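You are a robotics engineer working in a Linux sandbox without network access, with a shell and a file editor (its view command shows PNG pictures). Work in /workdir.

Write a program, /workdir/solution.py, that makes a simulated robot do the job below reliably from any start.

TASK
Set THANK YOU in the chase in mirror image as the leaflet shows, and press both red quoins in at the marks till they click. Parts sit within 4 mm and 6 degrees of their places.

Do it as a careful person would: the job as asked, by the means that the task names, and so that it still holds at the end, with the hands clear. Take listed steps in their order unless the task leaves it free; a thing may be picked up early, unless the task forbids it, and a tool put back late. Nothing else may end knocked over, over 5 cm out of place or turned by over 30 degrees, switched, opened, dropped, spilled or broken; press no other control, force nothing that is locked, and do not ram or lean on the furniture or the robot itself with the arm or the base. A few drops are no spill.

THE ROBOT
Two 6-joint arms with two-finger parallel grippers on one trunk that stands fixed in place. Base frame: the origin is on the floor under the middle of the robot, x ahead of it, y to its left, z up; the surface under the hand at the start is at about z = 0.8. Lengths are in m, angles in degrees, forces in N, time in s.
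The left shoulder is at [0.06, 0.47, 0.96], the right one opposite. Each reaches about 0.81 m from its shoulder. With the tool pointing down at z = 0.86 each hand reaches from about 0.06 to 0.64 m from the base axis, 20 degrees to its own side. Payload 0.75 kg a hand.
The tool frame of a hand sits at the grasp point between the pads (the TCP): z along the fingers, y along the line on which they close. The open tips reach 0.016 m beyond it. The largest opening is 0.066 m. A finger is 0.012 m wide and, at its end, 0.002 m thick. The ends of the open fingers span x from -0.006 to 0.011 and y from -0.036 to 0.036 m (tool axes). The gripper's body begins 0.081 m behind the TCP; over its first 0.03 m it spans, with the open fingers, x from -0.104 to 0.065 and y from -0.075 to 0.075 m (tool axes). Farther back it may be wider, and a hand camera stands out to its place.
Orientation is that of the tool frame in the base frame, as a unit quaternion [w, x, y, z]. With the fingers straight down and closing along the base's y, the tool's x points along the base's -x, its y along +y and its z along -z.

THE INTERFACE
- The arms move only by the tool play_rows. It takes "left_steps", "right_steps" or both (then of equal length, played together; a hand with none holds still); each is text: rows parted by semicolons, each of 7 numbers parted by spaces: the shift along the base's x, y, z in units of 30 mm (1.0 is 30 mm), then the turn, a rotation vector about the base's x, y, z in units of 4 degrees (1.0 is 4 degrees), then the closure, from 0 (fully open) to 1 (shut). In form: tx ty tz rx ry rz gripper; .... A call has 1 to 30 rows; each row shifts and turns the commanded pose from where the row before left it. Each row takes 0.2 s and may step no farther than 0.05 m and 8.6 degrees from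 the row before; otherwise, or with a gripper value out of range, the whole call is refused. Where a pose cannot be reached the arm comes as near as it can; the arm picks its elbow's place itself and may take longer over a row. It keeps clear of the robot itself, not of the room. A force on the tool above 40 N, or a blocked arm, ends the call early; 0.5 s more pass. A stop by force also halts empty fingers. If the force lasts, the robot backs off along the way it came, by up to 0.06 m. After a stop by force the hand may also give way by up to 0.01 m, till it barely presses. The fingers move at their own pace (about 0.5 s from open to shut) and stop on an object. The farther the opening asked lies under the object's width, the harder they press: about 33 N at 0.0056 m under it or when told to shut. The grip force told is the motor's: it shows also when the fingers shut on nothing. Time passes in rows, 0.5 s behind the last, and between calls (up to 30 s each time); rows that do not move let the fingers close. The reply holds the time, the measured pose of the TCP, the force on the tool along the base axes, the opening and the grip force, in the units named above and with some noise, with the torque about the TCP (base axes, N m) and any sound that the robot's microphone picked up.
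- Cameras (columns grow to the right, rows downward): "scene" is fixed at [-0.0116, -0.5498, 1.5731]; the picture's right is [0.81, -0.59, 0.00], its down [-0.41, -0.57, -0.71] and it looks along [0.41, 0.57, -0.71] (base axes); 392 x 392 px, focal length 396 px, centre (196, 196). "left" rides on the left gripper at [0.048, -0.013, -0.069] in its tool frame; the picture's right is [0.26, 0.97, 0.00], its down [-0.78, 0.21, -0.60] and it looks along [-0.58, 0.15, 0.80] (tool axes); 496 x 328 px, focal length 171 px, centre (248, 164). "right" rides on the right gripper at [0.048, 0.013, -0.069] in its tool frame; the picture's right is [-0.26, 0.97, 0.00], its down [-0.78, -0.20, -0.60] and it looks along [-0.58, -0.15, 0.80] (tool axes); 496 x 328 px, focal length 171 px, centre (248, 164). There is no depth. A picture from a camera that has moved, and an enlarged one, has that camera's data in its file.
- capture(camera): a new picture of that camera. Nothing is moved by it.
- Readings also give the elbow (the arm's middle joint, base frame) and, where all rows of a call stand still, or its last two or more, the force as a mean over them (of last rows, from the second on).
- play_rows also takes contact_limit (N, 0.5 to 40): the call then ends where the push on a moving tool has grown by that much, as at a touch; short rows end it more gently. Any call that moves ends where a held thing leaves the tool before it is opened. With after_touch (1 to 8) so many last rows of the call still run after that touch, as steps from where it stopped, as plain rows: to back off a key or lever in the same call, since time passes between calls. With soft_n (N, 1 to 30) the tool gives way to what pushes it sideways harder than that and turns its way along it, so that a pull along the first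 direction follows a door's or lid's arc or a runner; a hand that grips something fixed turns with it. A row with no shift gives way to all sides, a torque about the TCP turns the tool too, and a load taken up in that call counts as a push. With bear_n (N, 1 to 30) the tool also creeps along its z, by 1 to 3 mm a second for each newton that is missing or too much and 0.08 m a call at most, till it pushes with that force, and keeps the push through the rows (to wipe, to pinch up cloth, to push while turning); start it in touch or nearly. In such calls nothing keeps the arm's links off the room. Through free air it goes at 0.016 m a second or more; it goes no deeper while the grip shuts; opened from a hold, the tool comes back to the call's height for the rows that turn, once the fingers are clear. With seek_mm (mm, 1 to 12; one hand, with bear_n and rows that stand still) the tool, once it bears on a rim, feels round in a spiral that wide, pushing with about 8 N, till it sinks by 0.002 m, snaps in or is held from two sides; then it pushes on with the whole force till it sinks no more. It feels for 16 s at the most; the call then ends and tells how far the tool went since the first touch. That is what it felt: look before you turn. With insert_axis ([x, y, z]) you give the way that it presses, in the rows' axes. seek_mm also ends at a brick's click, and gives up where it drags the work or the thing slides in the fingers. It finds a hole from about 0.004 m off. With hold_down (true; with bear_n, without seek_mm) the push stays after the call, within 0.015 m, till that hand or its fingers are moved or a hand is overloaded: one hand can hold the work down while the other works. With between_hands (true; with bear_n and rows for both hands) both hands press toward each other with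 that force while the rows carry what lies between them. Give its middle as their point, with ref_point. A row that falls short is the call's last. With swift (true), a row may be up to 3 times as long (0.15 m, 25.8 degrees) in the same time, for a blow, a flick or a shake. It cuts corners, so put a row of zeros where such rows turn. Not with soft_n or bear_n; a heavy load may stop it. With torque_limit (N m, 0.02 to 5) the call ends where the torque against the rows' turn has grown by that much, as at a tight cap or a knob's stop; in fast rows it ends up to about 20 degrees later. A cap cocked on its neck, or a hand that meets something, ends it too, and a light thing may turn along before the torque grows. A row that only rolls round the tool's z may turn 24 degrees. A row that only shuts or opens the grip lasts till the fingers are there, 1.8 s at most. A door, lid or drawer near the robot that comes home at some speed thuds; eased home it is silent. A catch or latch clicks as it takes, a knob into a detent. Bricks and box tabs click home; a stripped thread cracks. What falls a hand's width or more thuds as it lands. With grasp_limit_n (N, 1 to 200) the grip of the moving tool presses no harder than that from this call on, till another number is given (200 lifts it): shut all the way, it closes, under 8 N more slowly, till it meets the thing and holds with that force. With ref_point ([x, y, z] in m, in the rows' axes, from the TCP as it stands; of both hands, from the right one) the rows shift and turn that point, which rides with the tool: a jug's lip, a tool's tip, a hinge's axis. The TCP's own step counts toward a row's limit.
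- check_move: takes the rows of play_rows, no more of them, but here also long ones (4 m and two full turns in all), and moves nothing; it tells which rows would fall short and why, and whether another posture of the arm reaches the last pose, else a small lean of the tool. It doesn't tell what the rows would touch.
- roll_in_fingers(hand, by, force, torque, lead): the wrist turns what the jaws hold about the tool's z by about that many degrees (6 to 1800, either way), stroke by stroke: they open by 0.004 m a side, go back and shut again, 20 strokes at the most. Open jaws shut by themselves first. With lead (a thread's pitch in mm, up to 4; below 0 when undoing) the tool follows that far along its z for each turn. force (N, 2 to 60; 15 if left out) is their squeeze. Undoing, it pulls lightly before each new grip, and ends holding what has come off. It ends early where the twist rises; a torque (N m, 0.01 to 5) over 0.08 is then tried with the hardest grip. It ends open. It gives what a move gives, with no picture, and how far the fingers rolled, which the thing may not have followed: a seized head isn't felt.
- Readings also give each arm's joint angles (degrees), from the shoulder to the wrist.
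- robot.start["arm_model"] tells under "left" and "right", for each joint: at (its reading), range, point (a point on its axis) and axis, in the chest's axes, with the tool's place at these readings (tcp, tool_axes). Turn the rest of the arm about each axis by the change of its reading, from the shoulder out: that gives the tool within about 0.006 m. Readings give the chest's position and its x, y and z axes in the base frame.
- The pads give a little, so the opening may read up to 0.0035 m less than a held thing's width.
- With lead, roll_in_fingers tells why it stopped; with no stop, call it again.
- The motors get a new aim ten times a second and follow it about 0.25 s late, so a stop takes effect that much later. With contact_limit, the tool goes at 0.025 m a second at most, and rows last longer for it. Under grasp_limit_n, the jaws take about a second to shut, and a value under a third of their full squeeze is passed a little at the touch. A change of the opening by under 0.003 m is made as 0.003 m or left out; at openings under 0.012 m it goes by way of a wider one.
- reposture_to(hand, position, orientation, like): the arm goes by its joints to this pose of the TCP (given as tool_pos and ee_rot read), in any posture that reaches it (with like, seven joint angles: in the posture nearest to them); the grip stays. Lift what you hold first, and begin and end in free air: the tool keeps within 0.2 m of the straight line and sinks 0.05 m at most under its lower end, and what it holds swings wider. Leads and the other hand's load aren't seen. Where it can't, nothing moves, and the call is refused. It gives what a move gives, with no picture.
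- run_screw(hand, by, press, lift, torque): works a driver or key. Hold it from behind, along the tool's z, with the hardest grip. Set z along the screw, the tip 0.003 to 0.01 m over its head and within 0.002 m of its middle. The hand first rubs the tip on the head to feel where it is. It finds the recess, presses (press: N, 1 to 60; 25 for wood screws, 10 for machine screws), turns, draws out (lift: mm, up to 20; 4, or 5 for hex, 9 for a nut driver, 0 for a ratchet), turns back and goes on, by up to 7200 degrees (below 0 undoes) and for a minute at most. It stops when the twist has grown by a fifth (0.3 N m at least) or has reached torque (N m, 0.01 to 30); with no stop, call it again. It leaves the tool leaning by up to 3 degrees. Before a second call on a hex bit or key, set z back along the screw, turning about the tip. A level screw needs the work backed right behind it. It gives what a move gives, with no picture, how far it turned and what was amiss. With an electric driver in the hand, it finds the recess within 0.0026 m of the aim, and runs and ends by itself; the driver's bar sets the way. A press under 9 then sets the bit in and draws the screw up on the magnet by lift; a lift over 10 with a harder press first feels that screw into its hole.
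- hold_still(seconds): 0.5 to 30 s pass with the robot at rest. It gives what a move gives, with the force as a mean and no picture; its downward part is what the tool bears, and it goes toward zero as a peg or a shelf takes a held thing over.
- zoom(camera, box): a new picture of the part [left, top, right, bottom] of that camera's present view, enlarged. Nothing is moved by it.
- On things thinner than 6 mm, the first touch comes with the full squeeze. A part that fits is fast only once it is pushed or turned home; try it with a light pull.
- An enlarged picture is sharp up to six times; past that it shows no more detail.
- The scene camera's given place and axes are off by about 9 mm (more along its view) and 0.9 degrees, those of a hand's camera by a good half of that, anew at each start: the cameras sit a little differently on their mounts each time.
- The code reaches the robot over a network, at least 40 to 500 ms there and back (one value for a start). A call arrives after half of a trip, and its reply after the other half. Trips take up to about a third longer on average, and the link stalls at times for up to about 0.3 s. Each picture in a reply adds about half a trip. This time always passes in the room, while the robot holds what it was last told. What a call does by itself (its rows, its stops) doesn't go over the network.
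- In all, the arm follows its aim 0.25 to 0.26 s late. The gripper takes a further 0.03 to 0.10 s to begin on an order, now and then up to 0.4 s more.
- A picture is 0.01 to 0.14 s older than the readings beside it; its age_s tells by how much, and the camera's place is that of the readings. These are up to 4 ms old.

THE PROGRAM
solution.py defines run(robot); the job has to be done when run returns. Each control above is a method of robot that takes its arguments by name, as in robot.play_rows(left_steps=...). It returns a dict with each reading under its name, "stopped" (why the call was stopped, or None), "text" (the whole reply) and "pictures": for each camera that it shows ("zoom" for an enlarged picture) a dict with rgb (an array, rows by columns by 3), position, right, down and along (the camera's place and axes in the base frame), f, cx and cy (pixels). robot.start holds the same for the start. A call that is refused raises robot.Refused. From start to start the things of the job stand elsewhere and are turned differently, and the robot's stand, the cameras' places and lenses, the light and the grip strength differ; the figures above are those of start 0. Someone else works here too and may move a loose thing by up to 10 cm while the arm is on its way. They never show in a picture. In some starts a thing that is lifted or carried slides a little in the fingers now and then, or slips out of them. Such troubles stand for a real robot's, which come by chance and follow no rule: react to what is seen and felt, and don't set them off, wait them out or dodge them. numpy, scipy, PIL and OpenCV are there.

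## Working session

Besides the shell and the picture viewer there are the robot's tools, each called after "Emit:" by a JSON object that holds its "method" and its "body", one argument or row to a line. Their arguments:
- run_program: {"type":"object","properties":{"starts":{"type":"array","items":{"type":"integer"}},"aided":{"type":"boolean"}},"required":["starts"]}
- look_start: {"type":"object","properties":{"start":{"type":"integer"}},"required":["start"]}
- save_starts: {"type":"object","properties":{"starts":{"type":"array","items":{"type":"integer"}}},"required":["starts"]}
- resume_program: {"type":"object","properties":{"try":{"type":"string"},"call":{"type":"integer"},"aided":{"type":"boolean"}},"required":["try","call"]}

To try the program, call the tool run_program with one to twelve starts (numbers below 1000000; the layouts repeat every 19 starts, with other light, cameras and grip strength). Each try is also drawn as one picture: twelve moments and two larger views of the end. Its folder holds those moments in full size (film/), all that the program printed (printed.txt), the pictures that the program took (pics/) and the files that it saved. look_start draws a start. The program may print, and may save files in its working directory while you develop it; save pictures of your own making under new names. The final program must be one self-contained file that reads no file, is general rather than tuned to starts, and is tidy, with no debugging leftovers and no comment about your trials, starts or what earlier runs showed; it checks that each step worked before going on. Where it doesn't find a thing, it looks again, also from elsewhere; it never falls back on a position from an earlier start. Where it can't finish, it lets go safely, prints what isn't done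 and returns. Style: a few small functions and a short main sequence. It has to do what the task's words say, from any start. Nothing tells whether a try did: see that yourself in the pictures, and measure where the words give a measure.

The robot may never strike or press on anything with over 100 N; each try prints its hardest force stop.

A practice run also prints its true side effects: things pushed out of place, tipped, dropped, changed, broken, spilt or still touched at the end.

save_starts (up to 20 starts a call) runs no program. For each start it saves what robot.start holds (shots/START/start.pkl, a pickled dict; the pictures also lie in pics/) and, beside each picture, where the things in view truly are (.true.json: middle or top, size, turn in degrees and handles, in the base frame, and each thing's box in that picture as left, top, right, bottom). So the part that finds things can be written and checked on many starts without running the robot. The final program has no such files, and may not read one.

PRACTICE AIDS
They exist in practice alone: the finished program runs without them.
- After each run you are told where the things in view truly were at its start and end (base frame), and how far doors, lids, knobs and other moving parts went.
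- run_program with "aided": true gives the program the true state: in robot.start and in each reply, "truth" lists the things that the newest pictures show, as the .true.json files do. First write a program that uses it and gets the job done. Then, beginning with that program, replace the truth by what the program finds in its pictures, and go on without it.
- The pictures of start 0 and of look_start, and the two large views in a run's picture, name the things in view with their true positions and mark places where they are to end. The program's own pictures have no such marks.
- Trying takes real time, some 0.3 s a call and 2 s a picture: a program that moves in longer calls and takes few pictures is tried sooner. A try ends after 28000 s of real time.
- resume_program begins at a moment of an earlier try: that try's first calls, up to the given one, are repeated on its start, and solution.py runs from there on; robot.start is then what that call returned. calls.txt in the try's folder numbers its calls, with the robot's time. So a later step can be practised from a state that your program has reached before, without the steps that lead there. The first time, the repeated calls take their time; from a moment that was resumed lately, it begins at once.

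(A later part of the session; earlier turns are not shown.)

```bash
cd /workdir && cat src/arm.py src/room.py
```

```text
from find import *  #DEVIMPORT


# ---------------------------------------------------------------- the arms

SHOULDERS = {"left": np.array([0.06, 0.47, 0.96]), "right": np.array([0.06, -0.47, 0.96])}
UPPER, BEND, FOREARM, HAND = np.hypot(0.06, 0.3), np.arctan2(0.06, 0.3), 0.3, 0.2
SLACK = np.array([0.12, 0.9, 0.25, 0.13, 0.15, 0.18]) * DEG  # how far friction holds each joint behind its aim
OPEN, TIP = 66 * MM, np.array([3.5, 0, 16]) * MM
FINGER = [(16, -1.4, 8.4, 2), (1, -6.7, 11.4, 8.8), (-14, -12, 14.4, 15.5), (-39, -19, 19, 26), (-55, -22, 27, 30)]  # z, x, x, y
WIDE, NEAR = [0, 0, 496, 328], [93, 0, 403, 205]  # boxes of a hand camera's picture


def forward(q, shoulder):
    q = np.moveaxis(q, -1, 0)
    return (shift(*shoulder) @ turn("z", q[0]) @ turn("y", q[1]) @ shift(0.06, 0, 0.3) @ turn("y", q[2]) @ shift(z=FOREARM)
            @ turn("z", q[3]) @ turn("y", q[4]) @ turn("z", q[5]) @ shift(z=HAND))


def backward(M, shoulder):
    """Joint angles for tool poses; a pose out of reach gives a straight elbow."""
    x, y, z = np.moveaxis(M[..., :3, 3] - HAND * M[..., :3, 2] - shoulder, -1, 0)
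    waist = np.arctan2(y, x)
    elbow = np.arccos(np.clip((x * x + y * y + z * z - UPPER ** 2 - FOREARM ** 2) / (2 * UPPER * FOREARM), -1, 1))
    pitch = np.arctan2(np.hypot(x, y), z) - np.arctan2(FOREARM * np.sin(elbow), UPPER + FOREARM * np.cos(elbow))
    W = turn("y", -pitch - elbow) @ turn("z", -waist) @ M
    return np.stack([waist, pitch - BEND, elbow + BEND, np.arctan2(W[..., 1, 2], W[..., 0, 2]),
                     np.arccos(np.clip(W[..., 2, 2], -1, 1)), np.arctan2(W[..., 2, 1], -W[..., 2, 0])], -1)


def camera_of(picture):
    axes = np.array([picture["right"], picture["down"], picture["along"]]).T
    return frame(Rotation.from_matrix(axes).as_matrix(), picture["position"])


class Arm:
    """One arm with its hand and camera. Poses given to it and by it are true ones, as far as it is calibrated."""

    def __init__(self, robot, name):
        self.robot, self.name, self.shoulder = robot, name, SHOULDERS[name]
        self.errors = np.zeros(12)  # of the joints' readings and of the camera's mount
        self.sag, self.balance, self.opening, self.held = np.zeros(6), np.zeros(3), OPEN, None
        self.aim = self.read(robot.start)
        self.given_mount = inv(self.aim) @ camera_of(robot.start["pictures"][name])

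    def read(self, reply):
        w, x, y, z = reply[self.name + "_ee_rot"]
        tool = frame(Rotation.from_quat([x, y, z, w]).as_matrix(), reply[self.name + "_tool_pos"])
        self.q, self.width = backward(tool, self.shoulder), reply[self.name + "_width"]
        return tool

    @property
    def pose(self):
        return forward(self.q + self.errors[:6], self.shoulder)

    @property
    def mount(self):
        return self.given_mount @ twist(self.errors[6:])

    def joints(self, poses):
        return backward(poses, self.shoulder) - self.errors[:6]

    def strain(self, poses):
        """0 for an easy pose, 1 at the limit of what the arm can reach."""
        q = np.moveaxis(self.joints(poses), -1, 0) / DEG
        limits = [(abs(q[0]) - 70) / 30, (q[1] - 50) / 17, (-q[1] - 15) / 20, (65 - q[2]) / 26, (q[2] - 125) / 20,
                  (abs(q[3]) - 60) / 50, (q[4] - 105) / 16, (35 - q[4]) / 20, (abs(q[5]) - 150) / 17]
        return np.max(limits, 0).clip(0)

    def play(self, aims):
        """Sends the joints through the aims; tells whether all of it ran."""
        rows, ok = [], True
        for pose in forward(np.array(aims), self.shoulder):
            move, spin = pose[:3, 3] - self.aim[:3, 3], untwist(pose @ inv(self.aim))[3:] / DEG
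            count = int(max(norm(move) / 0.049, norm(spin) / 8.5)) + 1
            row = [*move / count / 0.03, *spin / count / 4, np.clip(1 - self.opening / OPEN, 0, 1)]
            rows, self.aim = rows + [" ".join(f"{x:.6f}" for x in row)] * count, pose
        while rows and ok:
            self.reply = self.robot.play_rows(**{self.name + "_steps": ";".join(rows[:30])})
            rows, tool = rows[30:], self.read(self.reply)
            ok = not self.reply["stopped"] and "out of reach" not in self.reply["text"]
        if not ok:
            note("stopped", self.name, self.reply["text"])  #DEV
            self.aim = tool
        return ok

    def move(self, *poses, pace=0.04, touch=False):
        """Goes through the poses at pace (m a row), leading each joint by its sag and friction."""
        aims, q = [], self.q
        for pose in poses:
            step = self.joints(pose) - q
            length = max(norm(pose[:3, 3] - forward(q + self.errors[:6], self.shoulder)[:3, 3]),
                         0.3 * norm(untwist(inv(forward(q + self.errors[:6], self.shoulder)) @ pose)[3:]), 0.2 * abs(step).max())
            count, lead = int(length / pace) + 2, SLACK * np.sign(step) * (abs(step) > 0.03 * DEG)
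            shares = np.minimum(np.arange(1, count + 1) / (count - 0.7), 1)
            aims += [q + 0.7 * lead] * (pace < 0.02) + [q + lead + share * step for share in shares]
            q = q + step
        ok = self.play(np.array(aims + [aims[-1], q]) + self.sag)
        record("move", arm=self.name, goal=q, q=self.q, sag=self.sag, touch=touch, step=step, rows=len(aims))  #DEV
        if ok and not touch:
            self.sag = self.sag + (q - self.q) * np.where(abs(step) > 3 * DEG, 1, 0.6 * (lead != 0))
        return ok

    def grip(self, opening):
        self.opening = opening
        self.play([backward(self.aim, self.shoulder)])

    def picture(self, box=NEAR):
        if box is WIDE:
            return self.robot.capture(camera=self.name)["pictures"][self.name]
        return self.robot.zoom(camera=self.name, box=box)["pictures"]["zoom"]

    def angles(self, picture):
        return backward(camera_of(picture) @ inv(self.given_mount), self.shoulder)

    def view(self, picture, margin=2 * MM):
        """The picture with its true camera, and with the fingers masked."""
        view = View(picture, forward(self.angles(picture) + self.errors[:6], self.shoulder) @ self.mount, None, self.balance)
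        for side, pair in itertools.product((-1, 1), zip(FINGER, FINGER[1:] + [(-75, -22, 27, 30)])):
            points = np.concatenate([corners((a, 0, z), (b, y, z)) for z, a, b, y in pair]) * MM + (0, self.width / 2, 0)
            points = (points * (1, side, 1))[:, None] + corners([-margin] * 3, [margin] * 3)
            outline = np.clip(view.pixels(apply(inv(self.mount), points.reshape(-1, 3))), -9999, 9999)
            cv2.fillConvexPoly(view.free, cv2.convexHull(np.int32(outline)), 0)
        return view

    def look(self, box=NEAR):
        picture = self.picture(box)
        record("look", arm=self.name, picture=picture, errors=self.errors, mount=self.given_mount, width=self.width, balance=self.balance)  #DEV
        return self.view(picture)
from arm import *  #DEVIMPORT


# ---------------------------------------------------------------- keeping clear

class Trouble(Exception):
    """A step did not work out."""


class Thing:
    def __init__(self, kind, pose):
        self.kind, self.shape, self.pose = kind, SHAPES[kind], pose


def grid(lo, hi, step):
    """Points on the surface of a box."""
    points = np.array(list(itertools.product(*[np.linspace(a, b, int((b - a) / step) + 2) for a, b in zip(lo, hi)])))
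    return points[((points == lo) | (points == hi)).any(1)]


HAND_BOXES = np.array([[(-104, -25, -125), (-60, 25, -85)], [(30, -32, -90), (65, 32, -58)],
                       [(-35, -45, -130), (30, 45, -81)], [(-30, -30, -200), (30, 30, -130)]]) * MM
HAND_POINTS = np.concatenate([grid(*box, 0.025) for box in HAND_BOXES])
FINGER_POINTS = np.array([(x, y, z) for z in (16, 12, 7, 1, -6, -14, -24, -39, -55, -80)
                          for a, b, thick in [[np.interp(-z, -np.array(FINGER)[:, 0], column) for column in np.array(FINGER).T[1:]]]
                          for x in np.linspace(a, b, 3) for y in (0, thick)]) * MM


def hand_points(opening):
    fingers = FINGER_POINTS + (0, opening / 2, 0)
    return np.concatenate([fingers, fingers * (1, -1, 1), HAND_POINTS])


def distances(points, boxes):
    """From each point to the nearest box; below zero inside."""
    nearest = np.inf
    for lo, hi in boxes:
        out = np.maximum(lo - points, points - hi)
        nearest = np.minimum(nearest, norm(out.clip(0), axis=-1) + out.max(-1).clip(None, 0))
    return nearest


def clearance(poses, points, things, ground=MAT):
    """How far the points, carried at each pose, stay from the things and the ground (at most 30 mm)."""
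    world = apply(poses, points)
    gap = np.minimum(world[..., 2] - ground, 0.03)
    for thing in things:
        outline = apply(thing.pose, thing.shape.hull)
        near = ((world > outline.min(0) - 0.03) & (world < outline.max(0) + 0.03)).all(-1)
        gap[near] = np.minimum(gap[near], distances(apply(inv(thing.pose), world[near]), thing.shape.boxes))
    return gap.min(-1)


def lifted(poses, height):
    return shift(z=height) @ poses


class Room:
    """The two arms and what is known of the things round them."""

    def __init__(self, robot):
        self.arms = [Arm(robot, name) for name in SHOULDERS]
        self.chase = self.leaflet = self.clutter = None
        self.parts, self.busy = [], set(self.arms)

    def things(self, *but):
        held = [arm.held[0] for arm in self.arms if arm.held]
        return [t for t in [self.chase, self.leaflet, self.clutter] + self.parts if t and t not in but and t not in held]

    def moving_points(self, arm):
        points = hand_points(arm.opening if not arm.held else arm.width)
        return points if not arm.held else np.r_[points, apply(inv(arm.held[1]), arm.held[0].shape.edges[::4, 0])]

    def rest_pose(self, arm):
        return shift(0.27, 0.9 * arm.shoulder[1], 1.02) @ turn("y", np.pi)

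    def travel(self, arm, goal, alone=True):
        """Goes to the goal by the lowest clear way, after the other arm has made room."""
        for other in self.busy - {arm} if alone else ():
            self.travel(other, self.rest_pose(other), alone=False)
            self.busy = self.busy - {other}
        self.busy = self.busy | {arm}

        def raised(pose, height):
            pose = lifted(pose, max(height - pose[2, 3], 0))
            inward = (arm.shoulder - pose[:3, 3]) * (1, 1, 0)
            options = frame(p=np.linspace(0, 0.2, 21)[:, None] * inward) @ pose
            return options[np.argmax(arm.strain(options) < 1)]

        ways = [[goal]] + [[raised(arm.pose, z), raised(goal, z), goal] for z in (0.9, 0.94, 1.0)]
        ways.append([raised(arm.pose, 0.96), self.rest_pose(arm), raised(goal, 0.96), goal])
        gaps = []
        for way in ways:
            q = np.array([arm.q] + [arm.joints(pose) for pose in way]) + arm.errors[:6]
            path = forward(np.concatenate([np.linspace(a, b, 16) for a, b in zip(q, q[1:])]), arm.shoulder)
            gap = clearance(path, self.moving_points(arm), self.things())
            gaps.append(min(gap.min() - min(gap[0], gap[-1], 0.025) + 2 * MM, 0))
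        if not arm.move(*ways[np.argmax(gaps)]):
            raise Trouble(f"the {arm.name} arm was stopped on its way")

    def face(self, arm, point, direction, distance, roll=None):
        """Brings the camera to look at the point, from as near that direction as the arm allows."""
        ways = np.array(direction) / norm(direction) + RNG.normal(size=(4000, 3)) * RNG.uniform(0, 0.5, (4000, 1))
        ways /= norm(ways, axis=1, keepdims=True)
        spans = distance * RNG.uniform(0.95, 1.3, 4000)
        cameras = (frame(p=point + ways * spans[:, None]) @ turn("z", np.arctan2(ways[:, 1], ways[:, 0]))
                   @ turn("y", np.pi + np.arccos(ways[:, 2])) @ turn("z", RNG.uniform(0, 2 * np.pi, 4000)) @ turn("x", -0.38))
        poses = cameras @ inv(arm.mount)
        q, strain = arm.joints(poses), arm.strain(poses)
        cost = 5 * norm(ways - direction / norm(direction), axis=1) + 2 * spans / distance + 0.3 * strain + 99 * (strain > 0.9)
        cost += 0.3 * norm(q - arm.q, axis=1) if roll is None else abs(q[:, 5] - roll)
        best = np.argsort(cost)[:300]
        cost = cost[best] + 99 * (clearance(poses[best], self.moving_points(arm), self.things()) < 0.028)
        if cost.min() > 99:
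            raise Trouble("no pose to look from")
        self.travel(arm, poses[best[cost.argmin()]])
```

```bash
cd /workdir && cat src/calib.py src/survey.py dev/m1.py dev/boot.py dev/sh.py dev/t_find.py
```

```text
from room import *  #DEVIMPORT


# ---------------------------------------------------------------- the chase, and calibration on it

def support(views, shape, pose, blur=MM):
    """Which share of the shape's edges in view the pictures show, how well the colours fit, and the edges in view."""
    edge, edges, colour, skin = sum(view.score(shape, pose[None], blur) for view in views)[:, 0]
    return edge / (edges + 5), colour / (skin + 5), edges


def spot_chase(view, place, spread):
    """Searches a picture for the chase round a place; gives its pose, or None."""
    shape, count = SHAPES["chase"], 12000
    poses = frame(p=place + RNG.uniform(-1, 1, (count, 3)) * (spread, spread, 0.015)) @ turn("z", RNG.uniform(0, 2 * np.pi, count))
    poses = poses @ twist(RNG.normal(size=(count, 6)) * (0, 0, 0, 0.04, 0.04, 0))
    merits = np.concatenate([merit([view], shape, part, 8 * MM, 5) for part in np.array_split(poses, 12)])
    poses, merits = climb([view], shape, poses[np.argsort(-merits)[:40]], (8, 6, 6, 4, 4))
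    poses = (poses[np.argsort(-merits)[:5], None] @ turn("z", np.arange(4) * np.pi / 2)).reshape(-1, 4, 4)
    poses, merits = climb([view], shape, poses, (4, 3, 3, 2, 2), every=2)
    poses = np.array([refine([view], shape, pose, 0.01 * shape.lever, (4, 3, 2, 2))[0] for pose in poses[np.argsort(-merits)[:8]]])
    pose = poses[merit([view], shape, poses, MM).argmax()]
    edges, _, seen = support([view], shape, pose)
    note("chase", view.camera[:3, 3], pose[:3, 3], support([view], shape, pose))  #DEV
    return pose if edges > 0.45 and seen > 100 else None


def flat(pose, height=TABLE):
    return shift(*pose[:2, 3], height) @ turn("z", np.arctan2(pose[1, 0], pose[0, 0]))


def set_chase(room, pose):
    room.chase = Thing("chase", flat(pose))
    if not room.leaflet:
        room.leaflet = Thing("leaflet", shift(pose[0, 3] + 0.125, pose[1, 3] - 0.25, TABLE) @ turn("z", -np.pi / 2) @ turn("x", 64 * DEG))


def find_chase(room):
    for arm, x in itertools.product(room.arms, (0.45, 0.35, 0.55)):
        place = np.array([x, 0.05, TABLE])
        room.face(arm, place, (-0.4, 0.5 * arm.shoulder[1], 1), 0.42)
        pose = spot_chase(arm.view(arm.picture(WIDE), 6 * MM), place, 0.22)
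        if pose is not None:
            return set_chase(room, pose)
    raise Trouble("the chase was not found")


def see_fingers(arm, pictures):
    """The tool's pose in its camera's axes, from the outline of the open fingers."""
    shape, views = SHAPES["fingers"], [View(picture, arm.given_mount) for picture in pictures]
    poses = jiggled(shape, np.eye(4)[None], np.r_[[4 * MM] * 3, [0.4 * DEG] * 3], 3000)[0]
    poses = poses[np.argsort(-merit(views, shape, poses, 1.5 * MM))[:8]]
    poses, merits = climb(views, shape, poses, (1, 1, 0.7, 0.5), every=1, free=np.repeat([1, 0.1], 3))
    pose, firmness = refine(views, shape, poses[merits.argmax()], np.r_[[5 * MM] * 3, [2 * DEG] * 3], (1, 1, 1))
    note("fingers", untwist(pose) / np.repeat([MM, DEG], 3), support(views, shape, pose, 0.3 * MM))  #DEV
    return inv(arm.given_mount) @ pose, firmness


def fit_errors(room, sights):
    """Joint and mount errors of both arms, and the chase's pose, that explain the sights; gives each one's misfit."""
    sigma = np.r_[np.tile(np.r_[np.array([1, 0.8, 0.8, 2.2, 2, 2.2]) * DEG, 3 * MM, 3 * MM, 5 * MM, [0.45 * DEG] * 3], 2), 1, 1, 1]
    floor = np.diag(np.repeat([0.3 * MM, 0.05 * DEG], 3) ** 2)
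    weights = [np.linalg.cholesky(inv(inv(firmness + np.eye(6)) + floor)).T for *_, firmness in sights]

    def misfits(x):
        for i, arm in enumerate(room.arms):
            arm.errors = (x * sigma)[12 * i:12 * i + 12]
        chase = shift(x[24], x[25]) @ room.chase.pose @ turn("z", x[26])
        return np.array([weight @ untwist(inv(arm.mount @ seen) @ (np.eye(4) if q is None else inv(forward(q + arm.errors[:6], arm.shoulder)) @ chase))
                         for (arm, q, seen, _), weight in zip(sights, weights)])

    x = np.zeros(27)
    for scale in (100, 30, 10, 5, 3, 3):
        r = misfits(x)
        trust = np.repeat(1 / (1 + (r ** 2).mean(1) / scale ** 2), 6)
        J = np.array([(misfits(x + step) - r).ravel() / 1e-5 * trust for step in np.eye(27) * 1e-5]).T
        x -= np.linalg.solve(J.T @ J + np.eye(27), J.T @ (trust * r.ravel()) + x)
    r = misfits(x)
    set_chase(room, shift(x[24], x[25]) @ room.chase.pose @ turn("z", x[26]))
    return np.sqrt((r ** 2).mean(1))


def balance_colours(arm, views, chase):
    """Sets the camera's colour cast and brightness from the grey frame of the chase."""
    grey = chase.shape.skin[chase.shape.colour == COLOURS.index("iron"), 0]
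    logs = []
    for view in views:
        uv = view.pixels(apply(inv(view.camera) @ chase.pose, grey))[None]
        logs += list(view.sample(view.log, uv)[view.sample(view.free, uv) > 0.99])
    logs = np.array(logs)
    arm.balance = arm.balance + np.median(logs - logs[:, 1:2], 0) + np.percentile(logs[:, 1], 30) - 4.25


def solve_calibration(room, shots):
    shape, fingers, sights = SHAPES["chase"], [], []
    for arm in room.arms:
        fingers.append((arm, None, *see_fingers(arm, [picture for a, picture in shots if a is arm])))
        arm.errors = np.r_[arm.errors[:6], untwist(inv(fingers[-1][2] @ arm.given_mount))]
    for again in (False, True):
        sights = []
        for arm, picture in shots:
            view = arm.view(picture)
            pose = room.chase.pose if again else spot_chase(view, room.chase.pose[:3, 3], 0.06)
            if pose is not None:
                pose, firmness = refine([view], shape, pose, 0.01 * shape.lever, (3, 2, 2))
                sights += [(arm, arm.angles(picture), inv(view.camera) @ pose, firmness)] * int(support([view], shape, pose)[0] > 0.45)
        misfit = fit_errors(room, sights + fingers)
        note("misfit", misfit)  #DEV
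    good = [sum(a is arm and m < 2.5 for (a, *_), m in zip(sights, misfit)) for arm in room.arms]
    return min(good) >= 5 and misfit[-2:].max() < 4


def calibrate(room):
    """Looks at the chase from several sides with both hands until the looks agree."""
    for _ in range(3):
        find_chase(room)
        shots = []
        for arm in room.arms:
            ahead = np.arctan2(*(room.chase.pose[:3, 3] - arm.shoulder)[1::-1])
            for roll, way, distance in [(0, (-0.9, 0, 1), 0.3), (70, (-0.2, 0.5, 1), 0.24), (150, (-0.4, 0.3, 1), 0.28), (150, (0, 0, 1), 0.2),
                                        (-70, (-0.2, -0.5, 1), 0.24), (-150, (-0.3, -0.3, 1), 0.22)]:
                room.face(arm, room.chase.pose[:3, 3], turn("z", ahead)[:3, :3] @ way, distance, roll * DEG)
                shots.append((arm, arm.picture(WIDE)))
        record("shots", shots=[(a.name, p) for a, p in shots], chase=room.chase.pose)  #DEV
        if solve_calibration(room, shots):
            for arm in room.arms:
                balance_colours(arm, [arm.view(picture) for a, picture in shots if a is arm], room.chase)
            return
    raise Trouble("the cameras could not be calibrated")
from calib import *  #DEVIMPORT


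# ---------------------------------------------------------------- looking over the table

def zone(room, arm):
    """The corners of the stretch of table where this arm's parts lie."""
    near, far = ((-0.17, 0.09), (0.19, 0.56)) if arm.name == "left" else ((-0.17, -0.52), (0.16, -0.08))
    return room.chase.pose[:2, 3] + near, room.chase.pose[:2, 3] + far


def survey_views(room, arm):
    lo, hi = zone(room, arm)
    views = []
    for share, way in [(0.25, (-0.6, -0.3, 1)), (0.75, (-0.6, 0.3, 1)), (0.7, (0.1, 0.5, 1)), (0.7, (0.4, -0.3, 1)),
                       (0.3, (0.4, 0.3, 1)), (0.3, (0, -0.5, 1))]:
        room.face(arm, np.r_[lo + (hi - lo) * (0.5, share), MAT], way, 0.27)
        views.append(arm.look())
    return views
def run(robot):
    room=Room(robot)
    record('start',start={k:v for k,v in robot.start.items() if k!='pictures'},pics=[robot.start['pictures'][h] for h in SHOULDERS])
    try:
        calibrate(room)
        note('cal',room.chase.pose[:3,3],[a.errors for a in room.arms]);record('cal',chase=room.chase.pose)
        for arm in room.arms[::-1]:
            survey_views(room,arm);record('truth',truth=robot.capture(camera=arm.name).get('truth'))
    except Exception: note(traceback.format_exc());print('error')
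    print(time.time()-_T0)
import sys;sys.path[:0]=['/workdir/src','/workdir/dev']
from find import *
import pickle
from sh import sheet,label
np.set_printoptions(precision=2,suppress=True,linewidth=200,sign=' ',floatmode='fixed')
def campose(p): return frame(Rotation.from_matrix(np.array([p['right'],p['down'],p['along']]).T).as_matrix(),p['position'])
def mount(h):
    s=1 if h=='left' else -1
    R=np.array([[.2557*s,-.7761,-.5765],[.9667,.2056*s,.1521*s],[0,-.5962,.8028]])
    return frame(Rotation.from_matrix(R).as_matrix(),[.048,-.013*s,-.0695])
def kind(n):
    w=n.split()
    return {'letter':w[1].upper(),'heart':'heart','long':'side','diamond':'border','pale':'spacer','printing':'chase'}[w[0]]
def truthpose(t): return shift(*t['centre'][:2],.8 if t['foot_top_z'][0]<.804 else .808)@turn('z',t['yaw']*DEG)
def darkmask(p,grow=9):
    g=p['rgb'].max(2)<62;g=cv2.morphologyEx(g.astype('u1'),cv2.MORPH_OPEN,np.ones((5,5)))
    return g
def fingermask(p,h,w,pad=.006):
    v=View(p,np.eye(4));free=np.ones(p['rgb'].shape[:2],'u1')
    for sg in (-1,1):
        for pts in ([(.006,0,.016),(-.006,0,.016),(.006,.002,.016),(.018,0,-.04),(.018,.024,-.04),(-.02,0,-.055)],[(.018,0,-.04),(.018,.026,-.04),(-.02,0,-.055),(.026,0,-.048),(.026,.026,-.048),(.026,.03,-.065),(.026,0,-.07),(-.02,0,-.08),(-.02,.03,-.08)]):
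            q=np.array(pts);q[:,1]=sg*(q[:,1]+w/2)
            q=(q[:,None]+corners([-pad/2]*3,[pad/2]*3)).reshape(-1,3)
            uv=np.clip(v.pixels(apply(inv(mount(h)),q)),-5000,5000)
            cv2.fillConvexPoly(free,cv2.convexHull(uv.astype('i4')),0)
    return free.astype('f4')
def merge(items):
    S=Shape(1)
    for s,M in items:
        e=s.edges@M[:3,:3].T;e[:,0]+=M[:3,3];k=s.skin@M[:3,:3].T;k[:,0]+=M[:3,3]
        S.edges=np.concatenate([S.edges,e]);S.skin=np.concatenate([S.skin,k]);S.colour=np.r_[S.colour,s.colour]
    return S
def draw(v,items,k=2):
    im=cv2.resize(v.rgb,None,fx=k,fy=k,interpolation=cv2.INTER_CUBIC)
    for it in items:
        s,M=it[:2];col=it[2] if len(it)>2 else (0,255,255)
        P,D,A,B=s.edges.swapaxes(0,1);ok=np.maximum(v.facing(M[None],P,A),v.facing(M[None],P,B))[0]>0
        if s.boxes: ok&=~hidden((inv(M)@v.camera)[:3,3],P,s.boxes)
        u,w,_=v.project(M[None],P[ok])
        for p in np.c_[u[0],w[0]]:
            if abs(p).max()<1e4: cv2.circle(im,tuple(int(a) for a in ((p+.5)*k-.5)*16),int(7*k),col,-1,cv2.LINE_AA,4)
    return im
def camsearch(v,S,sig,blurs,N=600,sub=3):
    mu=np.zeros((1,6));C=np.diag(sig**2);cam=v.camera
    for b in blurs:
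        X=mu[RNG.integers(len(mu),size=N)]+RNG.multivariate_normal(np.zeros(6),C,N);X[:len(mu)]=mu
        m=merit([v],S,cam@twist(X)@inv(cam),b*MM,sub)-.5*((X/sig)**2).sum(1)
        mu=X[np.argsort(-m)[:20]];C=.5*np.cov(mu.T)+.15*C
    return cam@inv(twist(mu[0]))
def camrefine(v,S,reaches=(3,2,2)):
    M=inv(v.camera)
    for reach in reaches:
        P,D,A,B=S.edges.swapaxes(0,1);eye=inv(M)[:3,3];ray=eye-P;ray/=norm(ray,axis=1,keepdims=True)
        a,b=(ray*A).sum(1),(ray*B).sum(1);ok=(np.maximum(a,b)>0)&(abs(np.minimum(a,b))>.12)&(apply(M,P)[:,2]>.02)
        P,D=P[ok],D[ok];uv=v.pixels(apply(M,P));t=v.pixels(apply(M,P+D*MM))-uv;n=t[:,::-1]*[1,-1]/norm(t,axis=1,keepdims=True)
        off,g=v.nearest_edges(uv,n,reach);tgt=(uv*n).sum(1)+off;w0=ramp(g,.02,.07)
        for it in range(5):
            Pc=apply(M,P);r=tgt-(v.pixels(Pc)*n).sum(1)
            a=np.c_[n,-(n*Pc[:,:2]).sum(1)/Pc[:,2]]*v.f/Pc[:,2:];J=np.c_[a,np.cross(Pc,a)]
            w=w0/(1+(r/(reach*.35))**2)**2
            H=J.T@(J*w[:,None])+np.eye(6)*1e2;M=twist(np.linalg.solve(H,J.T@(w*r)))@M
    return inv(M),H,(w>.3).sum(),(w0>0).sum()
if __name__=='__main__':
  for st in eval(sys.argv[1]):
    L=pickle.load(open(f'runs/011_start{st}/log.pkl','rb'));ims=[];out={}
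    tr={}
    for l in L:
        for t in l['pr']['truth']: tr[t['name'],tuple(t['centre'])]=t
    items=[(SHAPES[kind(t['name'])],truthpose(t)) for t in tr.values() if t['tilt']==0]
    for i,l in enumerate(L):
        if l['tag'] not in('survey','chase'): continue
        h=l['h'];cam=campose(l['pic']);v=View(l['pic'],cam,fingermask(l['pic'],h,l['r'][h+'_width']))
        vis=[(s,M) for s,M in items if (lambda uv:-60<uv[0]<556 and -60<uv[1]<260)(v.pixels(apply(inv(cam),M[None,:3,3]))[0])]
        S=merge(vis);best=None
        for rep in range(2):
            v.camera=cam;v.camera=camsearch(v,S,np.array([.008]*3+[2.5*DEG]*3),(8,6,4,3,2,2,1.4,1,1))
            c2,H,n,m=camrefine(v,S);v.camera=c2;sc=v.merit(S,np.eye(4)[None],1)[0]
            if best is None or sc>best[0]: best=sc,c2,H,n,m
        sc,v.camera,H,n,m=best;e=untwist(inv(cam)@v.camera)
        print(st,i,h[0],l['tag'],e[:3]*1e3,e[3:]/DEG,n,m,int(sc),'sd',np.sqrt(np.diag(inv(H)))[:3]*1e3)
        out[i]=dict(cam=v.camera,H=H,n=n,m=m,sc=sc);ims.append(label(draw(v,vis,1),i))
    sheet(ims,4);pickle.dump(out,open(f'tmp/boot{st}.pkl','wb'))
import sys;sys.path.insert(0,'/workdir/dev')
import pickle,cv2,numpy as np
def sheet(ims,cols,out='/workdir/tmp/a.png',k=1):
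    h=max(i.shape[0] for i in ims);w=max(i.shape[1] for i in ims)
    W=np.zeros((h*((len(ims)+cols-1)//cols),w*cols,3),'u1')
    for n,i in enumerate(ims): W[n//cols*h:n//cols*h+i.shape[0],n%cols*w:n%cols*w+i.shape[1]]=i
    if k!=1: W=cv2.resize(W,None,fx=k,fy=k,interpolation=cv2.INTER_AREA if k<1 else cv2.INTER_CUBIC)
    cv2.imwrite(out,W[...,::-1])
def label(im,t):
    im=np.ascontiguousarray(im).copy();cv2.putText(im,str(t),(3,13),0,.45,(255,255,0),1,cv2.LINE_AA);return im
if __name__=='__main__':
    L=pickle.load(open(sys.argv[1],'rb'));ix=eval(sys.argv[2])
    sheet([label(L[i]['pic']['rgb'],f"{i} {L[i]['tag']}") for i in ix],int(sys.argv[3]))
from t_col2 import *
import time
W={'left':list('THANKYOU')+['heart']*2+['quoin']*2,'right':['side']*2+['border']*2+['spacer']*3+['blue']}
ims=[]
for st in eval(sys.argv[1]):
  for h in eval(sys.argv[2]):
    vs,tr,ch,bal=views(st,h);c=ch[:2,3];vs=vs[1:];t0=time.time()
    lo,hi=(c+[-.16,.10],c+[.18,.55]) if h=='left' else (c+[-.16,-.5],c+[.15,-.08])
    F=find_parts(vs,W[h],lo,hi);out=[]
    for k,M,m in F:
        s=sum(v.score(SHAPES[k],M[None],MM) for v in vs)[:,0];p=middles(SHAPES[k],M);tt=[t for t in tr if kind(t['name'])==k and norm(p[:2]-t['centre'][:2])<.006]
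        out.append(f"{k}{'' if tt else '?'}:{np.degrees(np.arccos(M[2,2])):.0f}{'/%d'%tt[0]['tilt'] if tt and abs(np.degrees(np.arccos(M[2,2]))-tt[0]['tilt'])>4 else ''}({s[0]/s[1]*100:.0f},{s[2]/s[3]*100:.0f})")
    miss=[(kind(t['name']),t['tilt']) for t in tr if kind(t['name']) in W[h] and not any(k==kind(t['name']) and norm(middles(SHAPES[k],M)[:2]-t['centre'][:2])<.006 for k,M,m in F)]
    print(st,h[0],'%.0fs'%(time.time()-t0),*out,'MISS',miss)
    ims.append(label(draw(vs[0],[(SHAPES[k],M) for k,M,m in F],1),st))
sheet(ims,4)
```

Emit:
{"method": "run_program", "body": {
  "starts": [19,20],
  "aided": true
}}

```text
start 19: the program ran to its end; ended at 222 s after 92 calls; force stops 0; side effects: none; picture: runs/013_start19/film.png
truly, at the start (base frame, m): printing chase middle [0.43, 0.12, 0.809], turned -90.0 degrees; letter t block middle [0.522, 0.422, 0.82], turned 91.0 degrees; letter h block middle [0.519, 0.536, 0.82], turned 59.0 degrees; letter a block middle [0.313, 0.475, 0.816], turned 52.0 degrees; letter n block middle [0.373, 0.239, 0.816], turned 85.0 degrees; letter k block middle [0.316, 0.579, 0.816], turned 28.0 degrees; heart block middle [0.541, 0.363, 0.817], turned 140.0 degrees; letter y block middle [0.342, 0.295, 0.82], turned -149.0 degrees; letter o block middle [0.458, 0.265, 0.82], turned -172.0 degrees; letter u block middle [0.382, 0.421, 0.82], turned 28.0 degrees; heart block middle [0.312, 0.383, 0.815], turned 171.0 degrees; long side stick middle [0.358, -0.02, 0.809], turned -164.0 degrees; long side stick middle [0.435, -0.253, 0.817], turned 5.0 degrees; diamond border middle [0.298, -0.233, 0.806], turned -94.0 degrees; diamond border middle [0.471, -0.327, 0.82], turned -172.0 degrees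; pale spacer stick middle [0.422, -0.094, 0.817], turned 5.0 degrees
truly, at the end (base frame, m): printing chase middle [0.43, 0.12, 0.809], turned -90.0 degrees; letter t block middle [0.522, 0.422, 0.82], turned 91.0 degrees; letter h block middle [0.519, 0.536, 0.82], turned 59.0 degrees; letter a block middle [0.313, 0.475, 0.816], turned 52.0 degrees; letter n block middle [0.373, 0.239, 0.816], turned 85.0 degrees; letter k block middle [0.316, 0.579, 0.816], turned 28.0 degrees; heart block middle [0.541, 0.363, 0.817], turned 140.0 degrees; letter y block middle [0.342, 0.295, 0.82], turned -149.0 degrees; letter o block middle [0.458, 0.265, 0.82], turned -172.0 degrees; letter u block middle [0.382, 0.421, 0.82], turned 28.0 degrees; heart block middle [0.312, 0.383, 0.815], turned 171.0 degrees; long side stick middle [0.358, -0.02, 0.809], turned -164.0 degrees; long side stick middle [0.435, -0.253, 0.817], turned 5.0 degrees; diamond border middle [0.298, -0.233, 0.806], turned -94.0 degrees; diamond border middle [0.471, -0.327, 0.82], turned -172.0 degrees; pale spacer stick middle [0.422, -0.094, 0.817], turned 5.0 degrees
error
264.66830039024353

start 20: the program ran to its end; ended at 108 s after 57 calls; force stops 0; side effects: none; picture: runs/013_start20/film.png
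truly, at the start (base frame, m): printing chase middle [0.507, 0.004, 0.809], turned -87.0 degrees; letter t block middle [0.587, 0.295, 0.82], turned -91.0 degrees; letter h block middle [0.511, 0.458, 0.82], turned -155.0 degrees; letter a block middle [0.421, 0.171, 0.818], turned 104.0 degrees; letter n block middle [0.537, 0.203, 0.82], turned 160.0 degrees; letter k block middle [0.431, 0.312, 0.82], turned -104.0 degrees; heart block middle [0.487, 0.199, 0.82], turned -84.0 degrees; letter y block middle [0.646, 0.182, 0.816], turned -163.0 degrees; letter o block middle [0.555, 0.141, 0.817], turned 19.0 degrees; letter u block middle [0.539, 0.368, 0.82], turned 26.0 degrees; heart block middle [0.422, 0.242, 0.818], turned 64.0 degrees; long side stick middle [0.53, -0.13, 0.817], turned 0.0 degrees; long side stick middle [0.53, -0.33, 0.817], turned 0.0 degrees; diamond border middle [0.53, -0.21, 0.82], turned 0.0 degrees; diamond border middle [0.463, -0.426, 0.82], turned 27.0 degrees; pale spacer stick middle [0.472, -0.182, 0.817], turned 179.0 degrees
truly, at the end (base frame, m): printing chase middle [0.507, 0.004, 0.809], turned -87.0 degrees; letter t block middle [0.587, 0.295, 0.82], turned -91.0 degrees; letter h block middle [0.511, 0.458, 0.82], turned -155.0 degrees; letter a block middle [0.421, 0.171, 0.818], turned 104.0 degrees; letter n block middle [0.537, 0.203, 0.82], turned 160.0 degrees; letter k block middle [0.431, 0.312, 0.82], turned -104.0 degrees; heart block middle [0.487, 0.199, 0.82], turned -84.0 degrees; letter y block middle [0.646, 0.182, 0.816], turned -163.0 degrees; letter o block middle [0.555, 0.141, 0.817], turned 19.0 degrees; letter u block middle [0.539, 0.368, 0.82], turned 26.0 degrees; heart block middle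 [0.422, 0.242, 0.818], turned 64.0 degrees; long side stick middle [0.53, -0.13, 0.817], turned 0.0 degrees; long side stick middle [0.53, -0.33, 0.817], turned 0.0 degrees; diamond border middle [0.53, -0.21, 0.82], turned 0.0 degrees; diamond border middle [0.463, -0.426, 0.82], turned 27.0 degrees; pale spacer stick middle [0.472, -0.182, 0.817], turned 179.0 degrees
130.05485081672668
```

```bash
cd /workdir && cat runs/013_start19/notes.txt | cut -c1-260; echo; cat runs/013_start20/notes.txt | cut -c1-260; ls runs/013_start19
```

```text
    6 #3 chase [0.3023 0.1358 1.1658] [0.4226 0.1318 0.7875] (0.637 0.788 195.661)
   74 #17 fingers [ 0.9244 -2.7104 -0.5279  0.2539  0.0354  0.1177] (0.736 0.672 259.099)
   75 #17 fingers [-0.6434  1.0564  0.7402 -0.2637  0.7451 -0.431 ] (0.668 0.906 259.341)
   75 #17 chase [0.2793 0.2713 1.0229] [0.425  0.1196 0.7886] (0.633 0.832 197.685)
   76 #17 chase [0.4651 0.235  0.9934] [0.4288 0.1263 0.7969] (0.693 0.599 173.531)
   76 #17 chase [0.3966 0.2513 1.0608] [0.4263 0.1236 0.7906] (0.661 0.843 200.956)
   76 #17 chase [0.4178 0.1271 0.9829] [0.4314 0.128  0.7961] (0.645 0.640 120.166)
   77 #17 chase [0.3226 0.0878 1.0008] [0.4372 0.1272 0.7852] (0.578 0.820 177.581)
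   77 #17 chase [0.3411 0.1277 0.9997] [0.434  0.1251 0.7774] (0.595 0.853 161.471)
   77 #17 chase [ 0.3131 -0.032   0.9977] [0.4303 0.1215 0.7895] (0.569 0.874 194.237)
   77 #17 chase [0.3035 0.1056 1.0007] [0.4373 0.1095 0.7835] (0.524 0.872 192.806)
   78 #17 chase [0.3241 0.0847 1.0472] [0.4325 0.1175 0.7765] (0.564 0.846 208.178)
   78 #17 chase [0.3961 0.0971 1.0049] [0.4259 0.1091 0.7836] (0.560 0.524 178.759)
   78 #17 chase [0.4532 0.0238 1.0104] [0.4254 0.1166 0.7942] (0.624 0.461 144.192)
   79 #17 chase [0.4407 0.0528 0.9948] [0.4251 0.1162 0.7919] (0.572 0.211 155.961)
   79 #17 misfit [ 1.1314  1.1177  0.6834  1.0008 12.7773 14.3532  3.6368 12.9409 10.6988 11.5726  0.9196  4.0685  0.6221  0.6255]
   80 #17 misfit [0.9694 1.1921 0.7972 0.8699 1.0777 0.5898 2.9739 2.7837 1.408  0.8606 1.7285 0.5807 0.5681]
   99 #19 chase [0.2989 0.13   1.1626] [0.4342 0.1147 0.7956] (0.646 0.880 197.924)
  165 #33 fingers [ 0.8842 -2.7063 -0.4077  0.2267 -0.0685  0.1593] (0.723 0.719 258.894)
  165 #33 fingers [-0.6136  1.0355  0.6945 -0.3051  0.5411 -0.4636] (0.683 0.846 259.192)
  166 #33 chase [0.2953 0.2487 1.0191] [0.4362 0.1133 0.7951] (0.593 0.870 196.381)
  166 #33 chase [0.4749 0.217  0.9937] [0.4354 0.1154 0.8007] (0.685 0.548 170.257)
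  166 #33 chase [0.4113 0.2429 1.0702] [0.4347 0.1142 0.7996] (0.666 0.856 199.715)
  167 #33 chase [0.4357 0.1153 0.9816] [0.4339 0.1148 0.8001] (0.658 0.417 117.551)
  167 #33 chase [0.3358 0.0682 1.0056] [0.4351 0.116  0.8001] (0.649 0.845 163.027)
  167 #33 chase [0.344  0.1097 1.019 ] [0.4346 0.1107 0.7874] (0.578 0.863 173.664)
  167 #33 chase [ 0.3332 -0.0443  1.0015] [0.4376 0.1191 0.7941] (0.612 0.854 182.987)
  168 #33 chase [0.3091 0.0738 1.0024] [0.4474 0.1188 0.7773] (0.531 0.858 193.612)
  168 #33 chase [0.3121 0.074  1.0528] [0.4398 0.1102 0.7899] (0.557 0.852 209.940)
  168 #33 chase [0.4195 0.0896 0.9967] [0.4313 0.1093 0.7907] (0.536 0.432 149.225)
  169 #33 chase [0.4782 0.0103 1.0114] [0.4354 0.1137 0.8019] (0.643 0.478 160.935)
  169 #33 chase [0.449  0.0308 0.9929] [0.4314 0.1137 0.7917] (0.513 0.304 160.711)
  169 #33 misfit [ 4.3587  0.9041  0.5326  1.2392  0.472  12.5719  1.42   13.9492  3.0044  5.1884  9.9407  6.2646  0.4176  1.5698]
  170 #33 misfit [2.6986 0.9342 0.9013 0.8994 0.7208 1.3279 1.2091 2.575  1.8471 2.055  0.2944 2.0913]
  191 #35 chase [0.3024 0.1309 1.1525] [0.4386 0.1172 0.7929] (0.629 0.847 187.895)
  260 #49 fingers [ 0.879  -2.6894 -0.3848  0.0776  0.0634  0.1085] (0.730 0.730 259.009)
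  260 #49 fingers [-0.6688  1.059   0.8755 -0.1479  0.6613 -0.3968] (0.671 0.889 259.190)
  260 #49 chase [0.2978 0.2469 1.021 ] [0.44   0.1143 0.7956] (0.597 0.884 198.455)
  261 #49 chase [0.4825 0.2213 0.9982] [0.438  0.1175 0.8   ] (0.678 0.539 172.347)
  261 #49 chase [0.4115 0.2371 1.0496] [0.4351 0.1179 0.7884] (0.579 0.849 201.608)
  261 #49 chase [0.4332 0.1132 0.9902] [0.4325 0.1124 0.7893] (0.577 0.463 129.766)
  261 #49 chase [0.3386 0.0717 1.004 ] [0.4388 0.1162 0.7913] (0.603 0.822 162.460)
  262 #49 chase [0.3547 0.1078 1.0134] [0.4383 0.1163 0.7917] (0.578 0.870 163.163)
  262 #49 chase [ 0.3288 -0.0498  0.9972] [0.4399 0.1246 0.8013] (0.641 0.864 181.875)
  262 #49 chase [0.3036 0.119  0.9936] [0.4531 0.1149 0.7851] (0.534 0.804 183.200)
  263 #49 chase [0.3228 0.0775 1.0421] [0.4462 0.1227 0.7826] (0.561 0.806 209.741)
  263 #49 chase [0.4134 0.0898 0.9947] [0.435  0.1132 0.8   ] (0.576 0.484 134.641)
  263 #49 chase [0.4934 0.011  1.0155] [0.4368 0.1155 0.8067] (0.602 0.394 174.436)
  263 #49 chase [0.4556 0.0318 0.9846] [0.4321 0.117  0.8   ] (0.569 0.324 134.052)
  264 #49 misfit [ 0.8834  9.8035 12.8306  2.7162  8.7915 10.1811  2.7203 15.2886 14.746   1.4718  7.0657  1.9925  0.4841  1.7914]
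  265 #49 misfit [1.5159 2.6599 2.1156 1.9886 3.8498 2.2721 1.7263 4.6907 1.3021 4.587  1.7201 0.5896 1.8795]
  265 #49 Traceback (most recent call last):
  File "solution.py", line 873, in run
    calibrate(room)
    ~~~~~~~~~^^^^^^
  File "solution.py", line 850, in calibrate
    raise Trouble("the cameras could not be calibrated")
<run_path>.Trouble: the cameras could not be calibrated


    6 #3 chase [0.3028 0.136  1.1715] [ 0.5187 -0.0197  0.8178] (0.592 0.508 165.485)
   71 #17 fingers [-9.3113  2.5278  0.6177  0.1462  0.0535  0.1512] (0.679 -0.308 259.121)
   72 #17 fingers [ 1.1002 -4.1692 -4.1637  0.3658  0.3379 -0.0038] (0.699 0.881 260.801)
   72 #17 chase [0.3744 0.129  1.0098] [ 0.51   -0.0125  0.8135] (0.592 0.618 193.299)
   72 #17 chase [0.5682 0.0921 1.0002] [ 0.5102 -0.0131  0.8105] (0.632 0.648 177.215)
   72 #17 chase [0.5099 0.11   1.0568] [ 0.5092 -0.0149  0.8144] (0.661 0.685 198.806)
   73 #17 chase [0.5066 0.0029 0.9915] [ 0.502  -0.0128  0.8034] (0.657 0.744 166.069)
   73 #17 chase [ 0.4189 -0.0529  1.0112] [ 0.5005 -0.0173  0.7992] (0.602 0.804 178.071)
   73 #17 chase [ 0.4368 -0.0248  0.9943] [ 0.5008 -0.012   0.8012] (0.624 0.750 154.312)
   74 #17 chase [ 0.3759 -0.1498  0.9968] [0.5053 0.0119 0.7876] (0.596 0.838 177.868)
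   74 #17 chase [0.4136 0.0255 1.0018] [0.5093 0.0052 0.7991] (0.737 0.822 149.271)
   74 #17 chase [ 0.3991 -0.0348  1.0594] [0.5095 0.0034 0.7907] (0.634 0.730 208.510)
   74 #17 chase [ 0.5143 -0.02    1.0006] [0.5082 0.0039 0.7981] (0.680 0.166 143.633)
   75 #17 chase [ 0.5612 -0.1227  1.003 ] [0.5071 0.0023 0.7974] (0.668 0.452 170.986)
   75 #17 chase [ 0.509  -0.1112  0.9858] [0.5017 0.0049 0.7877] (0.623 0.456 174.484)
   75 #17 misfit [ 1.1856  1.1529  0.8911  1.4523  6.4731  4.4592 12.0223  0.416  16.7628  0.8711  1.3597 10.8086  0.6878  0.4877]
   76 #17 misfit [1.3302 1.2169 0.7674 0.4312 1.194  0.8606 1.8734 0.832  2.0205 0.5762 0.7152 0.7061 0.4103 0.5775]
   76 #17 cal [0.5023 0.0098 0.8   ] ([-0.0009  0.0031 -0.0013  0.0459  0.0604  0.0406 -0.0005 -0.007  -0.0063  0.0013  0.005   0.0001] [ 0.0058  0.0005 -0.0047  0.0117  0.0033  0.0003  0.0046 -0.0026  0.0034 -0.0043 -0.0025  0.0032])
calls.txt
film
film.png
log.pkl
notes.txt
pics
printed.txt
solution.py
```

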